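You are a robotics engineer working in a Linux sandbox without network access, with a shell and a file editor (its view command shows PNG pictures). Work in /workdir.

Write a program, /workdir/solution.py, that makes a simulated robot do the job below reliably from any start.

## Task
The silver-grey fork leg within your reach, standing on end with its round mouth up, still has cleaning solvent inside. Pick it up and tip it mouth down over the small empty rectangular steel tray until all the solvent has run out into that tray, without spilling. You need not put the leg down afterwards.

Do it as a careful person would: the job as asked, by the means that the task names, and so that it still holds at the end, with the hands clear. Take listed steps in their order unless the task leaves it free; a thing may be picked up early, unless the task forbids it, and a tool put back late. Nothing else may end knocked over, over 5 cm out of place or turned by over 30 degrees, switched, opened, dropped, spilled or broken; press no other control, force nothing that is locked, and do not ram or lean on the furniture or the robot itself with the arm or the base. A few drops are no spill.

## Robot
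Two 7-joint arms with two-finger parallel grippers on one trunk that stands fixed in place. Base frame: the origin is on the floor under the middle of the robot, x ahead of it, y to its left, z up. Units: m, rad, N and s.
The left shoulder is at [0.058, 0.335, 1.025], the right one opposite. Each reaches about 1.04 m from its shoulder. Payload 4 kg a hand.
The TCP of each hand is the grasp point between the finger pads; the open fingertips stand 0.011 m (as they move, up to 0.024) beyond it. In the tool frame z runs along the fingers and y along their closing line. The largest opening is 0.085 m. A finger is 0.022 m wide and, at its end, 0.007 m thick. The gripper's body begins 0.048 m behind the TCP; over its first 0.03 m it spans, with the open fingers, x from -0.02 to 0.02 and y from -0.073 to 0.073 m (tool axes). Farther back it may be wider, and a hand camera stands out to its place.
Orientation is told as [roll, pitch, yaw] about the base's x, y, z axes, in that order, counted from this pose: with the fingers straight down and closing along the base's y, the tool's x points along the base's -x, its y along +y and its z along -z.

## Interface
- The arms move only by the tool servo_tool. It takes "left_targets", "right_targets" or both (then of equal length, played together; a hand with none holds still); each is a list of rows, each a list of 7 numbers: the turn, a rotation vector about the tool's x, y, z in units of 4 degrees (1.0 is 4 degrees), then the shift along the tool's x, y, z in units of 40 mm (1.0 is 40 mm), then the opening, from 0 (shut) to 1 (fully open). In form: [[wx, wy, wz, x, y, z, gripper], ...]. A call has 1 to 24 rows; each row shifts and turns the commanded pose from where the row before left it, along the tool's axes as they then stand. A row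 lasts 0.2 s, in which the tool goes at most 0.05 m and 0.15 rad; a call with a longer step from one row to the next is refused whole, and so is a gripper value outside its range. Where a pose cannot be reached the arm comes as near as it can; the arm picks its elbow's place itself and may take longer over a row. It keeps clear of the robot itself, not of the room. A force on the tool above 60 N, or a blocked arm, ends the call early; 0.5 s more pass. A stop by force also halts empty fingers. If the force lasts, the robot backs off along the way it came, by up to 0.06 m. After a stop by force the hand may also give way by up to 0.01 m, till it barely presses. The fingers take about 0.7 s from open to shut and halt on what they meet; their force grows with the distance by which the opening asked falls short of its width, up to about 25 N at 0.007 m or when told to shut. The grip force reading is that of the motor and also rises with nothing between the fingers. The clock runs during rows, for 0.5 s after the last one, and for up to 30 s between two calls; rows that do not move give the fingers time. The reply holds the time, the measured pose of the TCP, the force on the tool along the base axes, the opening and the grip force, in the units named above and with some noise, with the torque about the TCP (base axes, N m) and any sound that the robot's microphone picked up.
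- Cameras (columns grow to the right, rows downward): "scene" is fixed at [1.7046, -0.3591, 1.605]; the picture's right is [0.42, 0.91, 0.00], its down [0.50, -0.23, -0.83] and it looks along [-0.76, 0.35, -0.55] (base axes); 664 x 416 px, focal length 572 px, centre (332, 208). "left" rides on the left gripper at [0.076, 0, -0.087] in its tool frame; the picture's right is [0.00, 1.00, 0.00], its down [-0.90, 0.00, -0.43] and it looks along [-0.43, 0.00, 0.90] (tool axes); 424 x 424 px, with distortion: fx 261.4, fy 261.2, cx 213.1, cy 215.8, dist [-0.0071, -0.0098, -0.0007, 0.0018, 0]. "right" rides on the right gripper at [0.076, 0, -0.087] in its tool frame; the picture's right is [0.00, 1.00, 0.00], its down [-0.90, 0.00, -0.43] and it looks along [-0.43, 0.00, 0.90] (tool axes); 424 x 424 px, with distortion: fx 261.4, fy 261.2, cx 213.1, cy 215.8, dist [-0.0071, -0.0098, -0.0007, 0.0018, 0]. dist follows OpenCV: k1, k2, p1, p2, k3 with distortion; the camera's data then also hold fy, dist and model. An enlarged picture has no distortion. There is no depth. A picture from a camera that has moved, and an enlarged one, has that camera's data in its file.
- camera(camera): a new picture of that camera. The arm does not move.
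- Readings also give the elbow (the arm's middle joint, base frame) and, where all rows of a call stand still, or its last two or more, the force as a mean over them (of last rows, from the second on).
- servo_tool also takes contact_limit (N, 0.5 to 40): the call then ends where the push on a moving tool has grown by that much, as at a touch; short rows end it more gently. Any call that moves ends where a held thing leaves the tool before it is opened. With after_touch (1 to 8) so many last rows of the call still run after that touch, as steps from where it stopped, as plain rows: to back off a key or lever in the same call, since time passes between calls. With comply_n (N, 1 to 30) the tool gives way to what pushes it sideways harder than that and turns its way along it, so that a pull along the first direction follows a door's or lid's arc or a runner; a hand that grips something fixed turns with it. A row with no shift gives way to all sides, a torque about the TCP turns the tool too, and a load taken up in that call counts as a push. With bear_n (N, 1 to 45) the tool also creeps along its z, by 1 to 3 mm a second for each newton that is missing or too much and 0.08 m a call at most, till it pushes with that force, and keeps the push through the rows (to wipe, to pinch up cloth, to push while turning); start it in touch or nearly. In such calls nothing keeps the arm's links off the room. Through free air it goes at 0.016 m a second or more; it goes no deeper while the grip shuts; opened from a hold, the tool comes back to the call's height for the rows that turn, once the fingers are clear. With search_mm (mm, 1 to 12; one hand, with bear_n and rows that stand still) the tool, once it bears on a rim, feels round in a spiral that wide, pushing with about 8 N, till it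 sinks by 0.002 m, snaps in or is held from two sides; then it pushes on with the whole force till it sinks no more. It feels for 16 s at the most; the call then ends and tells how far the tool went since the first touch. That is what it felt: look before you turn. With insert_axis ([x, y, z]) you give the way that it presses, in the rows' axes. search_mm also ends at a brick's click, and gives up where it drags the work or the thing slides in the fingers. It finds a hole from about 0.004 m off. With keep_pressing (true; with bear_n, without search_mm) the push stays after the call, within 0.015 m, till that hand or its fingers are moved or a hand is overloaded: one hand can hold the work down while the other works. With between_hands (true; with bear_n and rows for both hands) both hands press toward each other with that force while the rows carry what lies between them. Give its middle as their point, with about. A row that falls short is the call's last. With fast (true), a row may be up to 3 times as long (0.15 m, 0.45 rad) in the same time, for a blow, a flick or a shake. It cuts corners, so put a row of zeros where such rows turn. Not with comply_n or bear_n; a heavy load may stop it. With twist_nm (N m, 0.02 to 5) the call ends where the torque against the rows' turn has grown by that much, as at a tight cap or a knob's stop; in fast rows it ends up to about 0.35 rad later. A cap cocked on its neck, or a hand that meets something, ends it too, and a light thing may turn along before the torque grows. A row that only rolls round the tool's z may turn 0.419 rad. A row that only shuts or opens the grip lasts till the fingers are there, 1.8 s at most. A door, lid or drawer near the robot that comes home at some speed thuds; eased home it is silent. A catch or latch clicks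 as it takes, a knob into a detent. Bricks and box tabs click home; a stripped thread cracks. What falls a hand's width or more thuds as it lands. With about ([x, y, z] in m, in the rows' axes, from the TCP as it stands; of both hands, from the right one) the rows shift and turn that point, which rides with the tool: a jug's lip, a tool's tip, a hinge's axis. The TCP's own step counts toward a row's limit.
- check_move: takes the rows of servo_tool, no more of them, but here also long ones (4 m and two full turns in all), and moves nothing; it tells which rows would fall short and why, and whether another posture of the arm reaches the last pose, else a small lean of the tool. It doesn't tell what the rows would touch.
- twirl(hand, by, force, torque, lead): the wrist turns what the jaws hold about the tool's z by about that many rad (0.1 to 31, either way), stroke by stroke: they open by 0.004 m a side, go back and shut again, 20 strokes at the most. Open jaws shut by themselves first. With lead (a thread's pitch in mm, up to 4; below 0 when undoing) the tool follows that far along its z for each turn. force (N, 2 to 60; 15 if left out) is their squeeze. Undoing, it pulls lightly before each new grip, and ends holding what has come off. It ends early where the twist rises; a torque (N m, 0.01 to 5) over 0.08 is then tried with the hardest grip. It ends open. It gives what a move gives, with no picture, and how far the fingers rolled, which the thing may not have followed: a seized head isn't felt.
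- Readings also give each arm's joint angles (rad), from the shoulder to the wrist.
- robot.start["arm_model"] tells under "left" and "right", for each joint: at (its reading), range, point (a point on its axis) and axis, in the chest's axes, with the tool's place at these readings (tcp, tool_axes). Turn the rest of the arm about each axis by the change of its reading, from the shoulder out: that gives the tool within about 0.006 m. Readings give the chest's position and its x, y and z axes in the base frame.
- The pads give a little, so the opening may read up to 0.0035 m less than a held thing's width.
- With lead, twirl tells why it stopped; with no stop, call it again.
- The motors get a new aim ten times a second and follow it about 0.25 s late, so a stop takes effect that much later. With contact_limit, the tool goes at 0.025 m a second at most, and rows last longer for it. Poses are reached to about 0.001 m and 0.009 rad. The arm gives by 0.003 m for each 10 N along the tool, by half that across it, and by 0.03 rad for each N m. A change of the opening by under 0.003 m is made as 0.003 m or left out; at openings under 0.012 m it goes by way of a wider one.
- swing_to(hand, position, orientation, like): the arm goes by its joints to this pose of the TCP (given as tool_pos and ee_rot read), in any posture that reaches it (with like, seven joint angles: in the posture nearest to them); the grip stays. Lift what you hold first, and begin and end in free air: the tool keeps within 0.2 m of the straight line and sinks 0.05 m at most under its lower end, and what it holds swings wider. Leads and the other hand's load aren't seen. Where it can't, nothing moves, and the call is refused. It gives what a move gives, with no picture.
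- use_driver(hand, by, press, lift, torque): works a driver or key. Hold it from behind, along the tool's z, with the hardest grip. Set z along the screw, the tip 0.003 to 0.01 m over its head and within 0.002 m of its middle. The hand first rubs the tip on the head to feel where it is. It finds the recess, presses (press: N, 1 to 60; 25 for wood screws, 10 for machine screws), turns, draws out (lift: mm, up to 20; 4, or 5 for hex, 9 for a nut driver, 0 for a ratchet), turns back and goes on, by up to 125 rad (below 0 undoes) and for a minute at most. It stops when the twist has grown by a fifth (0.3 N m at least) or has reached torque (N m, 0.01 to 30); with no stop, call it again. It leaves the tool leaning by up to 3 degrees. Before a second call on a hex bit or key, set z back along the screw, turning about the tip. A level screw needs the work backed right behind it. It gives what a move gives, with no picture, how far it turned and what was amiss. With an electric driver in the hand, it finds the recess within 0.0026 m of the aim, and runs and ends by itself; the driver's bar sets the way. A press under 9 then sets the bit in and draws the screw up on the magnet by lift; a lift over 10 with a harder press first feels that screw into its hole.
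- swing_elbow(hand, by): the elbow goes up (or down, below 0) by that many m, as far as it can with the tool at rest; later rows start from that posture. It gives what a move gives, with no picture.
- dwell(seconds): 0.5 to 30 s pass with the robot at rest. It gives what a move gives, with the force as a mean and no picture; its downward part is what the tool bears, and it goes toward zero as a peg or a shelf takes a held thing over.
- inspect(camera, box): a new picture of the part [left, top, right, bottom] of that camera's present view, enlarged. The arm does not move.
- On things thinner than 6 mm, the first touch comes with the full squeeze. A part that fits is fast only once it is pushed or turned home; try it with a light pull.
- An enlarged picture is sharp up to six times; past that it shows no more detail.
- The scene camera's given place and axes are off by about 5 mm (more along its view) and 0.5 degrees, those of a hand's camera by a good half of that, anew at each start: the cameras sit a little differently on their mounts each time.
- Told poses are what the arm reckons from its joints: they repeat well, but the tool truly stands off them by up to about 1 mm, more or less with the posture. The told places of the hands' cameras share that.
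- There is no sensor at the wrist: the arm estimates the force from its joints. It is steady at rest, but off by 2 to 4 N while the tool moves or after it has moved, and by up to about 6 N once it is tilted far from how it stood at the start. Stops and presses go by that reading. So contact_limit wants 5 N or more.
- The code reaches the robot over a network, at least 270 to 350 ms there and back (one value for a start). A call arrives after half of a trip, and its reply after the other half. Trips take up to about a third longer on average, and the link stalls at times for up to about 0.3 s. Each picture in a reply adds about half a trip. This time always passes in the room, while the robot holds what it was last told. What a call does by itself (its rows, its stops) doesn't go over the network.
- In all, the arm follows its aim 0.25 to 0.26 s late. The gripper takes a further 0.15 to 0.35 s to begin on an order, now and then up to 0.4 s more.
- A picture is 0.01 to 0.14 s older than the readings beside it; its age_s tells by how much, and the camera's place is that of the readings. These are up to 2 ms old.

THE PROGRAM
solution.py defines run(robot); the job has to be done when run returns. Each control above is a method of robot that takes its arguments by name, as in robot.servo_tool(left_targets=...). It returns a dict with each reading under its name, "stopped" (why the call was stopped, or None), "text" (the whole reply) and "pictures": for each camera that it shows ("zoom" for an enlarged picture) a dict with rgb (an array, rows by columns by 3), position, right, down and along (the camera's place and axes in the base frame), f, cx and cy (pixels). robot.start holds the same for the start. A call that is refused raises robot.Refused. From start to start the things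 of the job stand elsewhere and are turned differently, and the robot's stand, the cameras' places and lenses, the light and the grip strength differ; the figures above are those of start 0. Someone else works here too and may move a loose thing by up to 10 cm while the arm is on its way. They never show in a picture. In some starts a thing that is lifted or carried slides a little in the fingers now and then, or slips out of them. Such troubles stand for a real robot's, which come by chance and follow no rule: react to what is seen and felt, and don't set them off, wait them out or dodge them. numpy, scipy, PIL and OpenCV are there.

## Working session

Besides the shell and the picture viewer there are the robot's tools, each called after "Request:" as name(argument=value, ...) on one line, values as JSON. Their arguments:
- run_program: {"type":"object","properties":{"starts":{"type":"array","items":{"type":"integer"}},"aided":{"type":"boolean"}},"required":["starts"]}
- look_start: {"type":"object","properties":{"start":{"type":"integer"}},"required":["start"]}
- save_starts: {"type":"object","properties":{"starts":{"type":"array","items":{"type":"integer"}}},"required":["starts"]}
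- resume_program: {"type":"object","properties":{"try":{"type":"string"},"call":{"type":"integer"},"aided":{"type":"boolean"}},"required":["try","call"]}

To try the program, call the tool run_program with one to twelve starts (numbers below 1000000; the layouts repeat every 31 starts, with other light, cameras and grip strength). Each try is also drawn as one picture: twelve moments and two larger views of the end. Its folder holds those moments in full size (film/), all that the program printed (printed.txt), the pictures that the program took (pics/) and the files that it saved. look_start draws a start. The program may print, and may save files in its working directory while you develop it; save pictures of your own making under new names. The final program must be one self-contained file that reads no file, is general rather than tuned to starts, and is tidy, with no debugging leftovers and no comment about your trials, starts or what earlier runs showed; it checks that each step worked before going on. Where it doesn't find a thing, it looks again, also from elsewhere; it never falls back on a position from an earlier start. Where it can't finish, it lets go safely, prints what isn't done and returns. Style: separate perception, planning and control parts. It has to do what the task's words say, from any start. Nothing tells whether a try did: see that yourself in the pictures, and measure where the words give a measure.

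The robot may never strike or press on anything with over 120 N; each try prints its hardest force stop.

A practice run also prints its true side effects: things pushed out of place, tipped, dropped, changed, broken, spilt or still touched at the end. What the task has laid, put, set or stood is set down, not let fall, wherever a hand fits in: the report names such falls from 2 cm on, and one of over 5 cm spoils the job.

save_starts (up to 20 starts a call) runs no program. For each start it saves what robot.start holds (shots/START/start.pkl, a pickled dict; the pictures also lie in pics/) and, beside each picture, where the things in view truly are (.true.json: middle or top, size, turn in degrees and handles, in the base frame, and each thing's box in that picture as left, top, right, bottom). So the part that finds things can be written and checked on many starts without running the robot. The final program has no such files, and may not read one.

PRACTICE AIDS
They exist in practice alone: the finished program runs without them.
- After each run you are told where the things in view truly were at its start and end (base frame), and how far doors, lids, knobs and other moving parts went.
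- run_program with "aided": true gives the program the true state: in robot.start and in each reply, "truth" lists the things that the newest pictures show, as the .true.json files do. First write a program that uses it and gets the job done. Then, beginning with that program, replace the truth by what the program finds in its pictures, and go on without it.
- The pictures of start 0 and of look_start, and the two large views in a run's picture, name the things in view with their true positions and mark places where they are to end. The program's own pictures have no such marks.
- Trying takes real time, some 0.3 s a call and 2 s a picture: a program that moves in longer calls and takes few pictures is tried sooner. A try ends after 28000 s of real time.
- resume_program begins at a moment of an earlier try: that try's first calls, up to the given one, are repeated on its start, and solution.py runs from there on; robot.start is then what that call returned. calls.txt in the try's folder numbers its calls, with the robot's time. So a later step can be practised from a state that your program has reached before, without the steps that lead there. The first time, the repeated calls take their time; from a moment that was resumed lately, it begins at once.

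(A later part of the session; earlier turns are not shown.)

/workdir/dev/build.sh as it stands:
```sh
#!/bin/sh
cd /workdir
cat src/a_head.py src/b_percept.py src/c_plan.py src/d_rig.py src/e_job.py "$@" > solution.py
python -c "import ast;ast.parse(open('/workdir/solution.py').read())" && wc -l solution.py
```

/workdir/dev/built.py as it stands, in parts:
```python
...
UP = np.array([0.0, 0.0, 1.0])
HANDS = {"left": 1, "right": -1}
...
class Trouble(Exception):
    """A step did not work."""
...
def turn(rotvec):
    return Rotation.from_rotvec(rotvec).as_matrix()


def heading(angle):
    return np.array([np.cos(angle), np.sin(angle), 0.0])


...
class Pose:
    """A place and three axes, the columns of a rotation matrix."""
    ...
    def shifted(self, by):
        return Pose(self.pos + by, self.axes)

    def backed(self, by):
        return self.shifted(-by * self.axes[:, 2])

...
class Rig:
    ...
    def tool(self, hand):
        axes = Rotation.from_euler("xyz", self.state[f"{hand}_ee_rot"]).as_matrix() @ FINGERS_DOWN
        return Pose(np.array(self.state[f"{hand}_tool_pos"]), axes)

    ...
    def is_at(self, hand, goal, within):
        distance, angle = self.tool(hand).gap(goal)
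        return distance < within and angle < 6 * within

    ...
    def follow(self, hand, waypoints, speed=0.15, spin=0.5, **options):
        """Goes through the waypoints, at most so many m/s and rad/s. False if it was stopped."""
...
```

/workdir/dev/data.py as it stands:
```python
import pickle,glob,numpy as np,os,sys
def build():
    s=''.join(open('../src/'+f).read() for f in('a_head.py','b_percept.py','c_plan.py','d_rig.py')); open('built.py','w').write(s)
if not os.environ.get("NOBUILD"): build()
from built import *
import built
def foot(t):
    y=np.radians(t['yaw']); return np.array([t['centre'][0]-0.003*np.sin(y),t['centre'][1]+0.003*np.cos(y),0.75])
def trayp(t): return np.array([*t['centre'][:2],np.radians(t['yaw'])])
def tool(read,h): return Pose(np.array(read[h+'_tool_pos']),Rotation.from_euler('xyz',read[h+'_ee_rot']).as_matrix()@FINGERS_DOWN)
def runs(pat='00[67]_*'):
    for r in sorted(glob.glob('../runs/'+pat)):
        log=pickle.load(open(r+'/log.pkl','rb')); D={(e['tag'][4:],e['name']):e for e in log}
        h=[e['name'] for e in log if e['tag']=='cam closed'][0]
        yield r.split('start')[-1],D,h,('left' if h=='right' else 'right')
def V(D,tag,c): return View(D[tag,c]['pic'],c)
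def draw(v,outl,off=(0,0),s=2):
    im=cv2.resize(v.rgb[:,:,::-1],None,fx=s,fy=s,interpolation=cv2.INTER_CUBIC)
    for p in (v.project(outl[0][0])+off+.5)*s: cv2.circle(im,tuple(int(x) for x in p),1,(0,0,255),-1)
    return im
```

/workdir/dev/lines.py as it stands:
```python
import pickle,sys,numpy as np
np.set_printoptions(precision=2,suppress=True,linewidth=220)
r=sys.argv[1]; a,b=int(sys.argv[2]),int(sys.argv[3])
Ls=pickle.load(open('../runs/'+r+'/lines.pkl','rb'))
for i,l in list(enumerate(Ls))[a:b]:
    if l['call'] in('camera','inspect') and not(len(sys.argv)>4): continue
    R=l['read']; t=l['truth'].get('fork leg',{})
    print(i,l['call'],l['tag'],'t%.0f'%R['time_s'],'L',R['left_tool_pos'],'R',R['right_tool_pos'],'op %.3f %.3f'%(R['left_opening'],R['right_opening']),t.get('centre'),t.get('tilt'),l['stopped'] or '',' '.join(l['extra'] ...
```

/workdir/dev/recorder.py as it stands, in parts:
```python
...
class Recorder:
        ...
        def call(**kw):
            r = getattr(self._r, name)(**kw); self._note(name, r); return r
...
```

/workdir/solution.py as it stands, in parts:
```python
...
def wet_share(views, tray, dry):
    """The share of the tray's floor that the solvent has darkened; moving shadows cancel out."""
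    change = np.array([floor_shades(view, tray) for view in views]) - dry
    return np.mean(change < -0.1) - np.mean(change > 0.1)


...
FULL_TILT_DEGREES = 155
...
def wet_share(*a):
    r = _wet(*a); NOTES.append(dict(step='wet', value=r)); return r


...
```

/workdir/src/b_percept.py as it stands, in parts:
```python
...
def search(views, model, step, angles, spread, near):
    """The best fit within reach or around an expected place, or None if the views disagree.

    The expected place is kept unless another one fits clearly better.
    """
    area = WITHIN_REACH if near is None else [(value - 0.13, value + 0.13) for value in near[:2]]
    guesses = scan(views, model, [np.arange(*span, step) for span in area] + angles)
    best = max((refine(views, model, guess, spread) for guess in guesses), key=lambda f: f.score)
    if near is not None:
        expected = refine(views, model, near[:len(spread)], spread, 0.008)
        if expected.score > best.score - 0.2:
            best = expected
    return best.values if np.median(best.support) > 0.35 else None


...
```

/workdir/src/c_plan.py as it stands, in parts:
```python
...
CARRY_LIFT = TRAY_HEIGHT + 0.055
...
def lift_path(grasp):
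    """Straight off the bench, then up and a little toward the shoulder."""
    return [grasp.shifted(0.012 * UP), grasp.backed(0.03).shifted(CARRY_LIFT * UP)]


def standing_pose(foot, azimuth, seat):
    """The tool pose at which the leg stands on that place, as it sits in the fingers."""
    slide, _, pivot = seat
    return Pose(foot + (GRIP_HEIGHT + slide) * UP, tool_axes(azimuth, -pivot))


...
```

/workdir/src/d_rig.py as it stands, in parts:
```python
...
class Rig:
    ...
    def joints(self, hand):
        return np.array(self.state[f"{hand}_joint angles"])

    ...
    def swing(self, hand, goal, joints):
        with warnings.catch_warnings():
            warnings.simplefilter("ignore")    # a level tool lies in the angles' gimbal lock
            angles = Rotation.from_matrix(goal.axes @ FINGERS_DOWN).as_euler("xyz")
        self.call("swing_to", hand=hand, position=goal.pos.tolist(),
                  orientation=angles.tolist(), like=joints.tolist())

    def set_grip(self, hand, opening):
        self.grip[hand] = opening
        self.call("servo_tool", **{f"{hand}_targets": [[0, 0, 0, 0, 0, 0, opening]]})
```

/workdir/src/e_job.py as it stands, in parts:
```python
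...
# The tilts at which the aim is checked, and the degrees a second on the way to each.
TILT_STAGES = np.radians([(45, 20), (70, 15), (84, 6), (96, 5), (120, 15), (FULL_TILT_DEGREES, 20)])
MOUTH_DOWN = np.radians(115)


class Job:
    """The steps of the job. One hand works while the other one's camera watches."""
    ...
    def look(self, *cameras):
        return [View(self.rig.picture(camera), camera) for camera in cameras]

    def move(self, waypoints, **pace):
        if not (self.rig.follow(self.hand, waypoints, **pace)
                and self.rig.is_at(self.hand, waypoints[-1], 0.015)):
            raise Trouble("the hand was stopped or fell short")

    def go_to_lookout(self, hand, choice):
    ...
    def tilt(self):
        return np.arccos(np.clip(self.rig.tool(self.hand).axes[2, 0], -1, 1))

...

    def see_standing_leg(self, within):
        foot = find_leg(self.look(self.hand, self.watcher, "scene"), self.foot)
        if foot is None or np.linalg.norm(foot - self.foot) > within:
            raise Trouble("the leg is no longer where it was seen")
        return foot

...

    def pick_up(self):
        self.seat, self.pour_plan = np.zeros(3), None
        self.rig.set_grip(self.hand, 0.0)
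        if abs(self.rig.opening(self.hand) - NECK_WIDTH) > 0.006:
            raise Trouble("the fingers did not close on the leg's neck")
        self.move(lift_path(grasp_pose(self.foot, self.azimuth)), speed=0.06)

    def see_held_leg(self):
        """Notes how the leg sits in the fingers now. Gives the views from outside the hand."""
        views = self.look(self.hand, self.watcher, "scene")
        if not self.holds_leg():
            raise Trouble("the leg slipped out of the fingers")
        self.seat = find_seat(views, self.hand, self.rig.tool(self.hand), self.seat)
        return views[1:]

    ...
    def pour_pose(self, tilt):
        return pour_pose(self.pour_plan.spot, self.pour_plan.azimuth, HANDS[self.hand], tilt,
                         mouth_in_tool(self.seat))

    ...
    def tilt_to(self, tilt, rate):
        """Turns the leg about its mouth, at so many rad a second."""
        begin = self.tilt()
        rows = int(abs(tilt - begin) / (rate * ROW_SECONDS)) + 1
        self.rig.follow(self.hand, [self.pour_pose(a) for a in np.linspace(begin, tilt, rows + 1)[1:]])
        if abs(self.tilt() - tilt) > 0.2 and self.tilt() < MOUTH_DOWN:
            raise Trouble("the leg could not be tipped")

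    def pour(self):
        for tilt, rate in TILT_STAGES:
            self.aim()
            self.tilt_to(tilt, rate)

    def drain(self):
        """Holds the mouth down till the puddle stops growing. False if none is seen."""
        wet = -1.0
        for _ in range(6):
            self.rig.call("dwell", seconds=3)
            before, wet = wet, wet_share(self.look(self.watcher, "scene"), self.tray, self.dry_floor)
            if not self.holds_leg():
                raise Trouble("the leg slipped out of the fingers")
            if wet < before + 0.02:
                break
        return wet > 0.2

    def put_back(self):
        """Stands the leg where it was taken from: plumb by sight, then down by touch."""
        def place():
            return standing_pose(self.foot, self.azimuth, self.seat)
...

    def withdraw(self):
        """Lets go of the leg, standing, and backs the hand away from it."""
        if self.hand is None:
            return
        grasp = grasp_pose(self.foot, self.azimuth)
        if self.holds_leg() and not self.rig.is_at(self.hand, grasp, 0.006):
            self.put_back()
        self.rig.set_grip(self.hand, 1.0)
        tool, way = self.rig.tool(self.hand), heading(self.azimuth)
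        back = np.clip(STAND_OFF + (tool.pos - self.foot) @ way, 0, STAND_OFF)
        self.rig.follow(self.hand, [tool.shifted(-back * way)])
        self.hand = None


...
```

```bash
cd /workdir; python - <<'EOF'
import re
p='src/b_percept.py'; s=open(p).read()
s=s.replace('''    The expected place is kept unless another one fits clearly better.
''','''    The expected place is kept unless another one fits clearly better, and less support will
    do there, since a hand may hide a part of the thing.
''')
s=s.replace('''    return best.values if np.median(best.support) > 0.35 else None
''','''    return best.values if np.median(best.support) > (0.35 if near is None else 0.27) else None
''')
open(p,'w').write(s)

p='src/c_plan.py'; s=open(p).read()
s=s.replace('''    """Straight off the bench, then up and a little toward the shoulder."""
    return [grasp.shifted(0.012 * UP), grasp.backed(0.03).shifted(CARRY_LIFT * UP)]
''','''    """Straight off the bench, then up and back, the more so if the arm is stretched."""
    back = np.clip(np.linalg.norm(grasp.pos[:2]) - 0.9, 0.03, 0.1)
    return [grasp.shifted(0.012 * UP), grasp.backed(back).shifted(CARRY_LIFT * UP)]
''')
open(p,'w').write(s)

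p='src/e_job.py'; s=open(p).read()
s=s.replace('''        if not (self.rig.follow(self.hand, waypoints, **pace)
                and self.rig.is_at(self.hand, waypoints[-1], 0.015)):
            raise Trouble("the hand was stopped or fell short")
''','''        if not self.rig.follow(self.hand, waypoints, **pace):
            raise Trouble("the hand was stopped")
        for _ in range(4):
            if self.rig.is_at(self.hand, waypoints[-1], 0.015):
                return
            self.rig.call("dwell", seconds=1)    # a stretched arm raises its load slowly
        raise Trouble("the hand fell short")
''')
old=s[s.index('        def place():'):s.index('    def withdraw')]
s=s.replace(old,'''        def place(height):
            return standing_pose(self.foot + height * UP, self.azimuth, self.seat)
        if self.pour_plan is not None:
            self.tilt_to(0.0, np.radians(20))
            self.move([place(CARRY_LIFT)], speed=0.08)
        for _ in range(4):
            self.rig.follow(self.hand, [place(0.025)], speed=0.05)
            pivot = self.seat[2]
            self.see_held_leg()
            if abs(self.seat[2] - pivot) < np.radians(1.5):
                break
        self.rig.follow(self.hand, [place(-0.02)], speed=0.01, contact_limit=6)
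        if not self.rig.is_at(self.hand, place(-0.005), 0.02):
            raise Trouble("it did not come down on its place")

''')
open(p,'w').write(s)
EOF
cat > dev/hook_far.py <<'EOF'


# ---- stands the leg farther off, then does the job
_state = dict(attempt=-1)
_survey = Job.survey
def _s(self, choice):
    _state['attempt'] = choice
    return _survey(self, 0)
Job.survey = _s
_aim = Job.aim
def _a(self):
    if _state['attempt'] == 0:
        self.foot = self.foot + (1.0 - self.foot[0]) / np.cos(self.azimuth) * heading(self.azimuth)
        raise Trouble('forced: stand it farther off')
    _aim(self)
Job.aim = _a
EOF
dev/build.sh dev/recorder.py dev/hooks.py dev/hook_far.py
```

```text
864 solution.py
```

Request:
run_program(starts=[33,13], aided=true)

```text
start 33: the program ran to its end; ended at 178 s after 90 calls; force stops 0; side effects: none; picture: runs/011_start33/film.png
truly, at the start (base frame, m): fork leg middle [0.968, 0.066, 0.912], turned 120.0 degrees; small steel tray middle [0.828, -0.193, 0.766], turned -179.0 degrees
truly, at the end (base frame, m): fork leg middle [0.854, -0.106, 0.995], turned 179.0 degrees; small steel tray middle [0.828, -0.193, 0.766], turned -179.0 degrees; wrench battery release key middle [1.063, -0.156, 0.783], turned to -0.0 degrees (shut 0.0, open 12.0); wrench battery middle [1.092, -0.109, 0.784], turned -133.0 degrees; wrench trigger middle [1.155, -0.202, 0.783], slid to -0.0 (shut 0.0, open 0.007); wrench direction switch middle [1.183, -0.197, 0.783], slid to 0.0 (shut 0.0, open 0.003); wrench anvil middle [1.134, -0.314, 0.781], turned to 0.0 degrees (shut 0.0, open 360.0); impact wrench middle [1.163, -0.2, 0.783], turned -133.0 degrees; green cloth middle [0.937, -0.455, 0.762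], its own corners [[0.846, -0.48, 0.751], [0.924, -0.532, 0.751], [0.991, -0.422, 0.751], [0.833, -0.425, 0.751]], 46% lying open
truly, parts that move: wrench battery release key turns from 0 (shut) to 12 (open) degrees: -0 at the start, -0 to -0 on the way, -0 at the end; wrench trigger slides from 0 (shut) to 7 (open) mm: -0 at the start, -0 to -0 on the way, -0 at the end; wrench direction switch slides from 0 (shut) to 3 (open) mm: 0 at the start, 0 to 0 on the way, 0 at the end; wrench anvil turns from 0 (shut) to 360 (open) degrees: 0 at the start, 0 to 0 on the way, 0 at the end
Broke off: forced: stand it farther off.
Done: the leg has run dry into the tray and is held mouth down over it.

start 13: the program ran to its end; ended at 166 s after 94 calls; force stops 0; side effects: none; picture: runs/011_start13/film.png
truly, at the start (base frame, m): fork leg middle [0.912, 0.184, 0.912], turned 97.0 degrees; small steel tray middle [0.82, -0.047, 0.766], turned -9.0 degrees
truly, at the end (base frame, m): fork leg middle [0.861, 0.021, 0.986], turned -137.0 degrees; small steel tray middle [0.82, -0.047, 0.766], turned -9.0 degrees; wrench battery release key middle [1.013, -0.106, 0.783], turned to -0.0 degrees (shut 0.0, open 12.0); wrench battery middle [1.042, -0.06, 0.784], turned -133.0 degrees; wrench trigger middle [1.105, -0.152, 0.783], slid to -0.0 (shut 0.0, open 0.007); wrench direction switch middle [1.133, -0.147, 0.783], slid to 0.0 (shut 0.0, open 0.003); impact wrench middle [1.113, -0.15, 0.783], turned -133.0 degrees; wrench anvil middle [1.084, -0.264, 0.781], turned to 0.0 degrees (shut 0.0, open 360.0)
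truly, parts that move: wrench battery release key turns from 0 (shut) to 12 (open) degrees: -0 at the start, -0 to -0 on the way, -0 at the end; wrench trigger slides from 0 (shut) to 7 (open) mm: -0 at the start, -0 to -0 on the way, -0 at the end; wrench direction switch slides from 0 (shut) to 3 (open) mm: 0 at the start, 0 to 0 on the way, 0 at the end; wrench anvil turns from 0 (shut) to 360 (open) degrees: 0 at the start, 0 to 0 on the way, 0 at the end
Broke off: forced: stand it farther off.
Done: the leg has run dry into the tray and is held mouth down over it.
```

```bash
cd /workdir/dev; python lines.py 011_start33 20 66 | cut -c1-200; python lines.py 011_start13 20 68 | cut -c1-200
```

```text
20 servo_tool approach t58 L [0.9689, 0.0676, 0.9474] R [0.5852, -0.508, 1.2316] op 0.085 0.085 [0.968, 0.066, 0.912] 0  
24 servo_tool pick_up t63 L [0.9686, 0.0674, 0.9479] R [0.5852, -0.5081, 1.2315] op 0.037 0.085 [0.969, 0.067, 0.912] 1  
25 servo_tool pick_up t66 L [0.9005, 0.0891, 1.0328] R [0.5855, -0.508, 1.2314] op 0.037 0.085 [0.901, 0.089, 0.997] 0  
26 servo_tool put_back t69 L [0.9983, 0.0605, 0.9477] R [0.5854, -0.5079, 1.2315] op 0.037 0.085 [0.998, 0.061, 0.912] 1  
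30 servo_tool put_back t74 L [1.0018, 0.0589, 0.9476] R [0.5854, -0.508, 1.2315] op 0.037 0.085 [1.002, 0.059, 0.912] 0  
31 servo_tool withdraw t76 L [1.002, 0.0587, 0.9547] R [0.5852, -0.508, 1.2316] op 0.085 0.085 [0.995, 0.051, 0.912] 0  
32 servo_tool withdraw t78 L [0.8576, 0.1009, 0.9553] R [0.5852, -0.508, 1.2316] op 0.085 0.085 [0.995, 0.051, 0.912] 0  
33 servo_tool survey t80 L [0.8574, 0.1009, 1.2136] R [0.5851, -0.5082, 1.2316] op 0.085 0.085 [0.995, 0.051, 0.912] 0  
34 swing_to survey t87 L [0.5848, 0.5079, 1.2314] R [0.585, -0.5082, 1.2316] op 0.085 0.085 [0.995, 0.051, 0.912] 0  
35 swing_to survey t88 L [0.5849, 0.508, 1.2312] R [0.585, -0.5082, 1.2316] op 0.085 0.085 [0.995, 0.051, 0.912] 0  
39 swing_to approach t107 L [0.8525, 0.0963, 1.2135] R [0.585, -0.5082, 1.2316] op 0.085 0.085 [0.995, 0.051, 0.912] 0  
43 servo_tool approach t112 L [0.8521, 0.0965, 0.9475] R [0.585, -0.5081, 1.2317] op 0.085 0.085 [0.995, 0.051, 0.912] 0  
47 servo_tool approach t116 L [0.9281, 0.0743, 0.946] R [0.5849, -0.5081, 1.2318] op 0.085 0.085 [0.995, 0.051, 0.912] 0  
51 servo_tool approach t121 L [0.9961, 0.0549, 0.9468] R [0.585, -0.508, 1.2317] op 0.085 0.085 [0.995, 0.051, 0.912] 0  
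55 servo_tool pick_up t126 L [0.9963, 0.0539, 0.9468] R [0.585, -0.5082, 1.2316] op 0.036 0.085 [0.997, 0.054, 0.912] 1  
56 servo_tool pick_up t129 L [0.9033, 0.0824, 1.0338] R [0.5853, -0.5081, 1.2315] op 0.036 0.085 [0.905, 0.083, 0.999] 1  
60 servo_tool start t136 L [0.8125, -0.1612, 1.0333] R [0.5852, -0.5082, 1.2315] op 0.036 0.085 [0.814, -0.162, 0.999] 1  
64 servo_tool start t141 L [0.8632, -0.0886, 0.978] R [0.5853, -0.5081, 1.2315] op 0.036 0.085 [0.879, -0.069, 0.954] 45  
20 servo_tool approach t52 L [0.9099, 0.1849, 0.946] R [0.585, -0.5084, 1.2319] op 0.085 0.085 [0.912, 0.184, 0.912] 0  
24 servo_tool pick_up t56 L [0.9098, 0.1848, 0.9468] R [0.5851, -0.5085, 1.2318] op 0.037 0.085 [0.912, 0.183, 0.912] 0  
25 servo_tool pick_up t59 L [0.8868, 0.2042, 1.035] R [0.5853, -0.5084, 1.2317] op 0.037 0.085 [0.889, 0.203, 1.0] 0  
26 servo_tool put_back t63 L [0.9974, 0.1086, 0.9477] R [0.5852, -0.5084, 1.2318] op 0.037 0.085 [0.998, 0.108, 0.913] 3  
30 servo_tool put_back t67 L [0.9983, 0.1099, 0.9469] R [0.5852, -0.5085, 1.2317] op 0.037 0.085 [0.999, 0.108, 0.913] 2 stopped in row 3 (left hand): the arm was blocked; the commanded pose is now th
34 servo_tool put_back t70 L [0.9985, 0.1096, 0.9469] R [0.5852, -0.5085, 1.2317] op 0.037 0.085 [0.999, 0.108, 0.912] 2 stopped in row 4 (left hand): the force on the tool changed by as much as was a
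35 servo_tool withdraw t73 L [0.9985, 0.1102, 0.946] R [0.5851, -0.5085, 1.2318] op 0.085 0.085 [0.995, 0.107, 0.912] 0  stops so far: 1
36 servo_tool withdraw t75 L [0.8843, 0.2056, 0.9465] R [0.5852, -0.5083, 1.2317] op 0.085 0.085 [0.995, 0.107, 0.912] 0  stops so far: 1
37 servo_tool survey t77 L [0.8856, 0.2052, 1.2128] R [0.5852, -0.5084, 1.2317] op 0.085 0.085 [0.995, 0.107, 0.912] 0  stops so far: 1
38 swing_to survey t81 L [0.5845, 0.5083, 1.2316] R [0.5851, -0.5084, 1.2317] op 0.085 0.085 [0.995, 0.107, 0.912] 0  stops so far: 1
39 swing_to survey t82 L [0.5847, 0.5082, 1.2316] R [0.5851, -0.5085, 1.2318] op 0.085 0.085 [0.995, 0.107, 0.912] 0  stops so far: 1
43 swing_to approach t101 L [0.8507, 0.1448, 1.2136] R [0.5851, -0.5085, 1.2318] op 0.085 0.085 [0.995, 0.107, 0.912] 0  stops so far: 1
47 servo_tool approach t106 L [0.8484, 0.1423, 0.9474] R [0.5851, -0.5085, 1.2318] op 0.085 0.085 [0.995, 0.107, 0.912] 0  stops so far: 1
51 servo_tool approach t110 L [0.9263, 0.1246, 0.9458] R [0.5851, -0.5085, 1.2318] op 0.085 0.085 [0.995, 0.107, 0.912] 0  stops so far: 1
55 servo_tool approach t114 L [0.994, 0.108, 0.9461] R [0.5851, -0.5084, 1.2318] op 0.085 0.085 [0.995, 0.107, 0.912] 0  stops so far: 1
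59 servo_tool pick_up t118 L [0.9939, 0.1082, 0.9467] R [0.585, -0.5086, 1.2317] op 0.037 0.085 [0.995, 0.108, 0.912] 0  stops so far: 1
60 servo_tool pick_up t122 L [0.8976, 0.1313, 1.0334] R [0.5853, -0.5085, 1.2316] op 0.037 0.085 [0.899, 0.131, 0.998] 0  stops so far: 1
64 servo_tool start t126 L [0.831, -0.041, 1.0311] R [0.5853, -0.5085, 1.2316] op 0.037 0.085 [0.832, -0.042, 0.996] 0  stops so far: 1
```

```bash
cd /workdir; cat > dev/hook_moved.py <<'EOF'


# ---- believes in wrong places, as after a move; afterwards holds the leg mouth down off the tray
_state = dict(attempt=-1, n=0)
_survey = Job.survey
def _s(self, choice):
    _state['attempt'] = choice
    _survey(self, choice)
    a = 1000 * self.foot[0]
    if choice == 0: self.foot = self.foot - 0.07 * heading(np.sin(a))
    self.tray = self.tray + [0.09 * np.cos(a), 0.09 * np.sin(a), 0.3]
Job.survey = _s
_track = Job.track
def _t(self):
    if self.tilt() > 1.0 and not _state['n']:
        _state['n'] = 1; a = 2000 * self.foot[0]
        self.tray = self.tray + [0.09 * np.cos(a), 0.09 * np.sin(a), 0.0]
    _track(self)
Job.track = _t
_drain = Job.drain
def _d(self):
    r = _drain(self)
    up = self.rig.tool(self.hand).shifted(0.05 * UP)
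    off = up.shifted(np.array([-0.02, 0.27, 0]))
    self.rig.follow(self.hand, [up, off])
    self.rig.follow(self.hand, [Pose(off.pos, off.axes @ turn([0, 0, HANDS[self.hand] * np.radians(25)]))])
    self.rig.call('dwell', seconds=25)
    return r
Job.drain = _d
EOF
dev/build.sh dev/recorder.py dev/hooks.py dev/hook_moved.py
```

```text
877 solution.py
```

Request:
run_program(starts=[47,50,39], aided=true)

```text
start 47: the program ran to its end; ended at 194 s after 77 calls; force stops 0; side effects: none; picture: runs/012_start47/film.png
truly, at the start (base frame, m): fork leg middle [0.881, 0.095, 0.912], turned -61.0 degrees; small steel tray middle [0.756, -0.238, 0.766], turned -80.0 degrees
truly, at the end (base frame, m): fork leg middle [0.762, -0.038, 1.038], turned 68.0 degrees; small steel tray middle [0.756, -0.238, 0.766], turned -80.0 degrees; wrench battery middle [0.992, -0.11, 0.784], turned -133.0 degrees; wrench trigger middle [1.055, -0.202, 0.783], slid to -0.0 (shut 0.0, open 0.007); impact wrench middle [1.063, -0.2, 0.783], turned -133.0 degrees; wrench anvil middle [1.034, -0.314, 0.781], turned to 0.0 degrees (shut 0.0, open 360.0)
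truly, parts that move: wrench trigger slides from 0 (shut) to 7 (open) mm: -0 at the start, -0 to -0 on the way, -0 at the end; wrench direction switch slides from 0 (shut) to 3 (open) mm: 0 at the start, 0 to 0 on the way, 0 at the end; wrench anvil turns from 0 (shut) to 360 (open) degrees: 0 at the start, 0 to 0 on the way, 0 at the end
Broke off: the leg is no longer where it was seen.
Done: the leg has run dry into the tray and is held mouth down over it.

start 50: the program ran to its end; ended at 179 s after 74 calls; force stops 0; side effects: none; picture: runs/012_start50/film.png
truly, at the start (base frame, m): fork leg middle [0.85, 0.311, 0.912], turned 170.0 degrees; small steel tray middle [0.748, -0.234, 0.766], turned 97.0 degrees
truly, at the end (base frame, m): fork leg middle [0.781, 0.074, 1.043], turned 140.0 degrees; small steel tray middle [0.748, -0.234, 0.766], turned 97.0 degrees; wrench battery middle [0.992, -0.16, 0.784], turned -133.0 degrees; wrench battery release key middle [0.963, -0.206, 0.783], turned to -0.0 degrees (shut 0.0, open 12.0)
truly, parts that move: wrench battery release key turns from 0 (shut) to 12 (open) degrees: -0 at the start, -0 to -0 on the way, -0 at the end; wrench trigger slides from 0 (shut) to 7 (open) mm: -0 at the start, -0 to -0 on the way, -0 at the end; wrench direction switch slides from 0 (shut) to 3 (open) mm: 0 at the start, 0 to 0 on the way, 0 at the end; wrench anvil turns from 0 (shut) to 360 (open) degrees: 0 at the start, 0 to 0 on the way, 0 at the end
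Broke off: the leg is no longer where it was seen.
Done: the leg has run dry into the tray and is held mouth down over it.

start 39: the program ran to its end; ended at 160 s after 73 calls; force stops 0; side effects: none; picture: runs/012_start39/film.png
truly, at the start (base frame, m): fork leg middle [0.669, 0.076, 0.912], turned 85.0 degrees; small steel tray middle [0.743, -0.195, 0.766], turned 151.0 degrees
truly, at the end (base frame, m): fork leg middle [0.726, -0.001, 1.051], turned -6.0 degrees; small steel tray middle [0.743, -0.195, 0.766], turned 151.0 degrees; wrench battery middle [0.992, -0.16, 0.784], turned -133.0 degrees; wrench battery release key middle [0.963, -0.206, 0.783], turned to -0.0 degrees (shut 0.0, open 12.0)
truly, parts that move: wrench battery release key turns from 0 (shut) to 12 (open) degrees: -0 at the start, -0 to -0 on the way, -0 at the end; wrench trigger slides from 0 (shut) to 7 (open) mm: -0 at the start, -0 to -0 on the way, -0 at the end; wrench anvil turns from 0 (shut) to 360 (open) degrees: 0 at the start, 0 to 0 on the way, 0 at the end; wrench direction switch slides from 0 (shut) to 3 (open) mm: 0 at the start, 0 to 0 on the way, 0 at the end
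Broke off: the leg is no longer where it was seen.
Done: the leg has run dry into the tray and is held mouth down over it.
```

View /workdir/runs/012_start50/film.png

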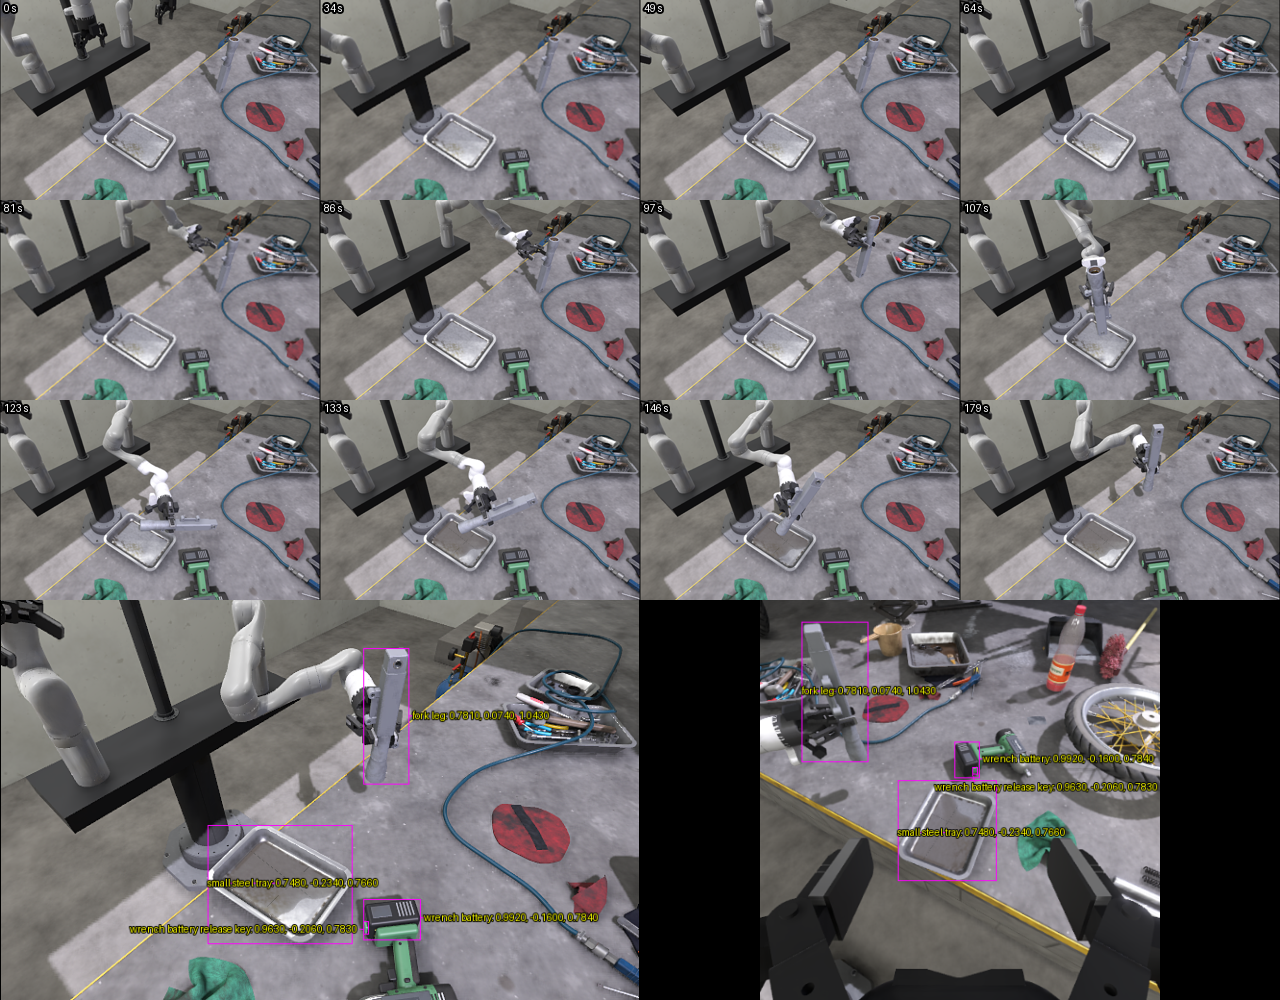

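```bash
cd /workdir/dev; python stats.py 011 012; python notes.py 012_start50 012_start39
```

```text
../runs/011_start13 leg3 [0.4  0.39 0.55] [0.42 0.39 0.54] [ 1.62 -0.56]
../runs/012_start39 leg0 [0.36 0.21 0.28] [0.53 0.64 0.49] [-37.37  50.12]
../runs/012_start39 tray_near [0.09 0.2 ] [0.38 0.82] [ 54.43 -61.6  254.37]
../runs/012_start39 tray_near [0.01 0.19] [0.56 0.61] [ 48.68 -67.84   0.77]
../runs/012_start47 leg0 [0.15 0.23 0.36] [0.64 0.49 0.59] [-55.01  27.85]
../runs/012_start47 tray_near [0.12 0.19] [0.49 0.83] [ 85.33  -3.65 336.53]
../runs/012_start47 tray_near [0.13 0.27] [0.69 0.78] [ 62.01  58.91 -40.2 ]
../runs/012_start50 leg0 [0.19 0.08 0.59] [0.5  0.48 0.63] [-32.72  47.36]
../runs/012_start50 tray_near [0.09 0.13] [0.79 0.86] [ 82.07  43.21 308.67]
../runs/012_start50 tray_near [0.13 0.27] [0.67 0.8 ] [-72.79  31.1  -40.56]
leg-1 10   min [0.48 0.5  0.   0.18 0.21]  p10 [0.49 0.53 0.   0.19 0.21] med [0.55 0.55 0.   0.27 0.27] max [0.61 0.59 0.   0.32 0.32]
tray 10   min [0.64 0.66 0.   0.27 0.28]  p10 [0.64 0.66 0.   0.28 0.28] med [0.78 0.72 0.   0.3  0.31] max [0.81 0.78 0.   0.33 0.35]
leg0 10   min [ 0.19  0.25 -1.06  0.    0.  ]  p10 [ 0.23  0.28 -0.9   0.09  0.11] med [ 0.58  0.58 -0.    0.2   0.19] max [ 0.65  0.61 -0.    0.28  0.29]
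leg1 7   min [ 0.52  0.51 -0.01  0.06  0.05]  p10 [ 0.52  0.52 -0.01  0.09  0.09] med [ 0.54  0.55 -0.    0.14  0.14] max [0.6  0.58 0.   0.19 0.18]
leg2 7   min [ 0.49  0.53 -0.01  0.04  0.04]  p10 [ 0.52  0.54 -0.01  0.06  0.06] med [ 0.58  0.56 -0.    0.15  0.15] max [0.7  0.63 0.   0.21 0.2 ]
leg3 7   min [ 0.4   0.45 -0.03  0.04  0.06]  p10 [ 0.42  0.45 -0.02  0.06  0.06] med [ 0.46  0.49 -0.    0.09  0.13] max [0.55 0.53 0.   0.2  0.22]
tray_near 36   min [ 0.1   0.1  -1.39  0.    0.  ]  p10 [ 0.18  0.18 -1.03  0.16  0.16] med [ 0.63  0.63 -0.01  0.22  0.22] max [0.82 0.82 0.   0.31 0.31]
../runs/012_start50
 surve leg [3. 5.] [0.59 0.48 0.62] tray [ 7. -8.] [0.68 0.79 0.88]
 see_s leg [6. 7.] [0.5  0.48 0.63]
 surve leg [6. 5.] [0.47 0.52 0.63] tray [ 5. -7.] [0.7  0.79 0.84]
 see_s leg [6. 5.] [0.57 0.53 0.63]
 see_s leg [5. 5.] [0.44 0.53 0.61]
 see_s leg [5. 3.] [0.55 0.52 0.56]
 see_s leg [5. 4.] [0.58 0.49 0.48]
 track seat [-5.  1. -1.] [0.35 0.52 0.55] true c [-35.   0.  -5.] tilt 1 tray [  4. -10.] [0.79 0.86]
 track seat [-2. -0. -1.] [0.39 0.48 0.44] true c [-34.  -0.  -4.] tilt 1 tray [ 9. -7.] [0.64 0.79]
 track seat [-1.  2. -2.] [0.51 0.2  0.52] true c [-35.  -2.  -4.] tilt 44 tray [  4. -10.] [0.79 0.86]
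 track seat [ 3.  3. -5.] [0.47 0.42 0.52] true c [-38.  -1.  -2.] tilt 70 tray [  4. -10.] [0.67 0.8 ]
 track seat [ 3.  0. -4.] [0.5  0.57 0.42] true c [-37.  -1.  -1.] tilt 84 tray [ 8. -6.] [0.65 0.74]
 track seat [ 3. -0. -5.] [0.52 0.58 0.4 ] true c [-38.  -2.  -2.] tilt 96 tray [ 6. -9.] [0.69 0.74]
 track seat [ 0. -2. -4.] [0.57 0.46 0.44] true c [-38.  -1.  -2.] tilt 120 tray [  6. -10.] [0.69 0.83]
 wet 0.72
 wet 0.73
../runs/012_start39
 surve leg [5. 0.] [0.65 0.61 0.5 ] tray [ 3. -2.] [0.46 0.78 0.83]
 see_s leg [3. 3.] [0.53 0.64 0.49]
 surve leg [5. 1.] [0.54 0.63 0.5 ] tray [ 1. -1.] [0.57 0.81 0.82]
 see_s leg [2. 3.] [0.54 0.53 0.49]
 see_s leg [4. 3.] [0.52 0.53 0.47]
 see_s leg [3. 0.] [0.74 0.49 0.45]
 see_s leg [2. 1.] [0.59 0.37 0.44]
 track seat [ 0. -2.  0.] [0.48 0.52 0.49] true c [-35.   0.  -3.] tilt 0 tray [ 3. -2.] [0.38 0.82]
 track seat [-4. -2. -0.] [0.53 0.48 0.47] true c [-34.   1.  -2.] tilt 0 tray [ 4. -4.] [0.63 0.75]
 track seat [-3. -2. -0.] [0.51 0.42 0.32] true c [-35.  -0.  -3.] tilt 44 tray [ 3. -3.] [0.6  0.58]
 track seat [-3. -3.  1.] [0.51 0.42 0.33] true c [-35.  -0.  -3.] tilt 70 tray [ 5. -4.] [0.56 0.61]
 track seat [-5. -2.  0.] [0.58 0.48 0.46] true c [-35.  -0.  -3.] tilt 84 tray [4. 5.] [0.59 0.49]
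 track seat [-6. -3. -0.] [0.61 0.55 0.48] true c [-35.  -1.  -2.] tilt 96 tray [ 5. -1.] [0.62 0.51]
 track seat [-6. -2. -0.] [0.59 0.52 0.3 ] true c [-35.  -1.  -2.] tilt 120 tray [ 4. -1.] [0.71 0.5 ]
 wet 0.74
 wet 0.74
```

```bash
cd /workdir; python - <<'EOF'
def sub(p,a,b):
    s=open(p).read(); assert s.count(a)==1,(p,a); open(p,'w').write(s.replace(a,b))
sub('src/d_rig.py','''                  orientation=angles.tolist(), like=joints.tolist())
''','''                  orientation=angles.tolist(), like=joints.tolist())
        if not self.is_at(hand, goal, 0.03):
            raise Trouble(f"the {hand} arm did not swing to its place")
''')
sub('src/e_job.py','''        self.rig.follow(self.hand, [self.pour_pose(a) for a in np.linspace(begin, tilt, rows + 1)[1:]])
''','''        tilts = np.linspace(begin, tilt, rows + 1)[1:]
        self.rig.follow(self.hand, [self.pour_pose(angle) for angle in tilts])
''')
sub('src/e_job.py','''            before, wet = wet, wet_share(self.look(self.watcher, "scene"), self.tray, self.dry_floor)
''','''            views = self.look(self.watcher, "scene")
            before, wet = wet, wet_share(views, self.tray, self.dry_floor)
''')
sub('src/e_job.py','''TILT_STAGES = np.radians([(45, 20), (70, 15), (84, 6), (96, 5), (120, 15), (FULL_TILT_DEGREES, 20)])
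''','''TILT_STAGES = np.radians([(45, 20), (70, 15), (84, 6), (96, 5), (120, 15),
                          (FULL_TILT_DEGREES, 20)])
''')
sub('src/e_job.py','''    def move(self, waypoints, **pace):
''','''    def move(self, waypoints, **pace):
        """Takes the working hand through the waypoints, and checks that it arrives."""
''')
sub('src/e_job.py','''    def pick_up(self):
''','''    def pick_up(self):
        """Grips the leg's neck and lifts its foot higher than the tray's rim."""
''')
sub('src/e_job.py','''    def see_standing_leg(self, within):
''','''    def see_standing_leg(self, within):
        """The foot's place by a new look, which has to bear out the place known so far."""
''')
sub('src/e_job.py','''    def pour(self):
''','''    def pour(self):
        """Tips the leg in stages, most slowly while the solvent runs."""
''')
EOF
dev/build.sh; awk 'length>100{print FILENAME": "FNR": "length}' solution.py; python -m pyflakes solution.py 2>&1 | head; python - <<'EOF'
import re,ast
s=open('/workdir/solution.py').read()
t=ast.parse(s)
names=set()
for n in ast.walk(t):
    if isinstance(n,(ast.FunctionDef,ast.ClassDef)): names.add(n.name)
for n in t.body:
    if isinstance(n,ast.Assign):
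        for x in ast.walk(n.targets[0]):
            if isinstance(x,ast.Name): names.add(x.id)
print([n for n in names if len(re.findall(r'\b'+n+r'\b',s))<2])
print(re.findall(r'open\(|pickle|truth|start \d',s))
EOF
sed -n '/^ATTEMPTS/,$p' solution.py | head -20; grep -n -B4 '^ATTEMPTS' solution.py
```

```text
799 solution.py
python3.13: No module named pyflakes
['__matmul__']
[]
ATTEMPTS = 6
# The tilts at which the aim is checked, and the degrees a second on the way to each.
TILT_STAGES = np.radians([(45, 20), (70, 15), (84, 6), (96, 5), (120, 15),
                          (FULL_TILT_DEGREES, 20)])
MOUTH_DOWN = np.radians(115)


class Job:
    """The steps of the job. One hand works while the other one's camera watches."""

    def __init__(self, robot):
        self.rig = Rig(robot)
        self.arms = {hand: ArmModel(robot.start, hand) for hand in HANDS}
        self.hand = self.watcher = None
        self.foot = self.azimuth = self.seat = None
        self.tray = self.pour_plan = self.dry_floor = None

    def look(self, *cameras):
        return [View(self.rig.picture(camera), camera) for camera in cameras]

592-        self.grip[hand] = opening
593-        self.call("servo_tool", **{f"{hand}_targets": [[0, 0, 0, 0, 0, 0, opening]]})
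594-
595-
596:ATTEMPTS = 6
```

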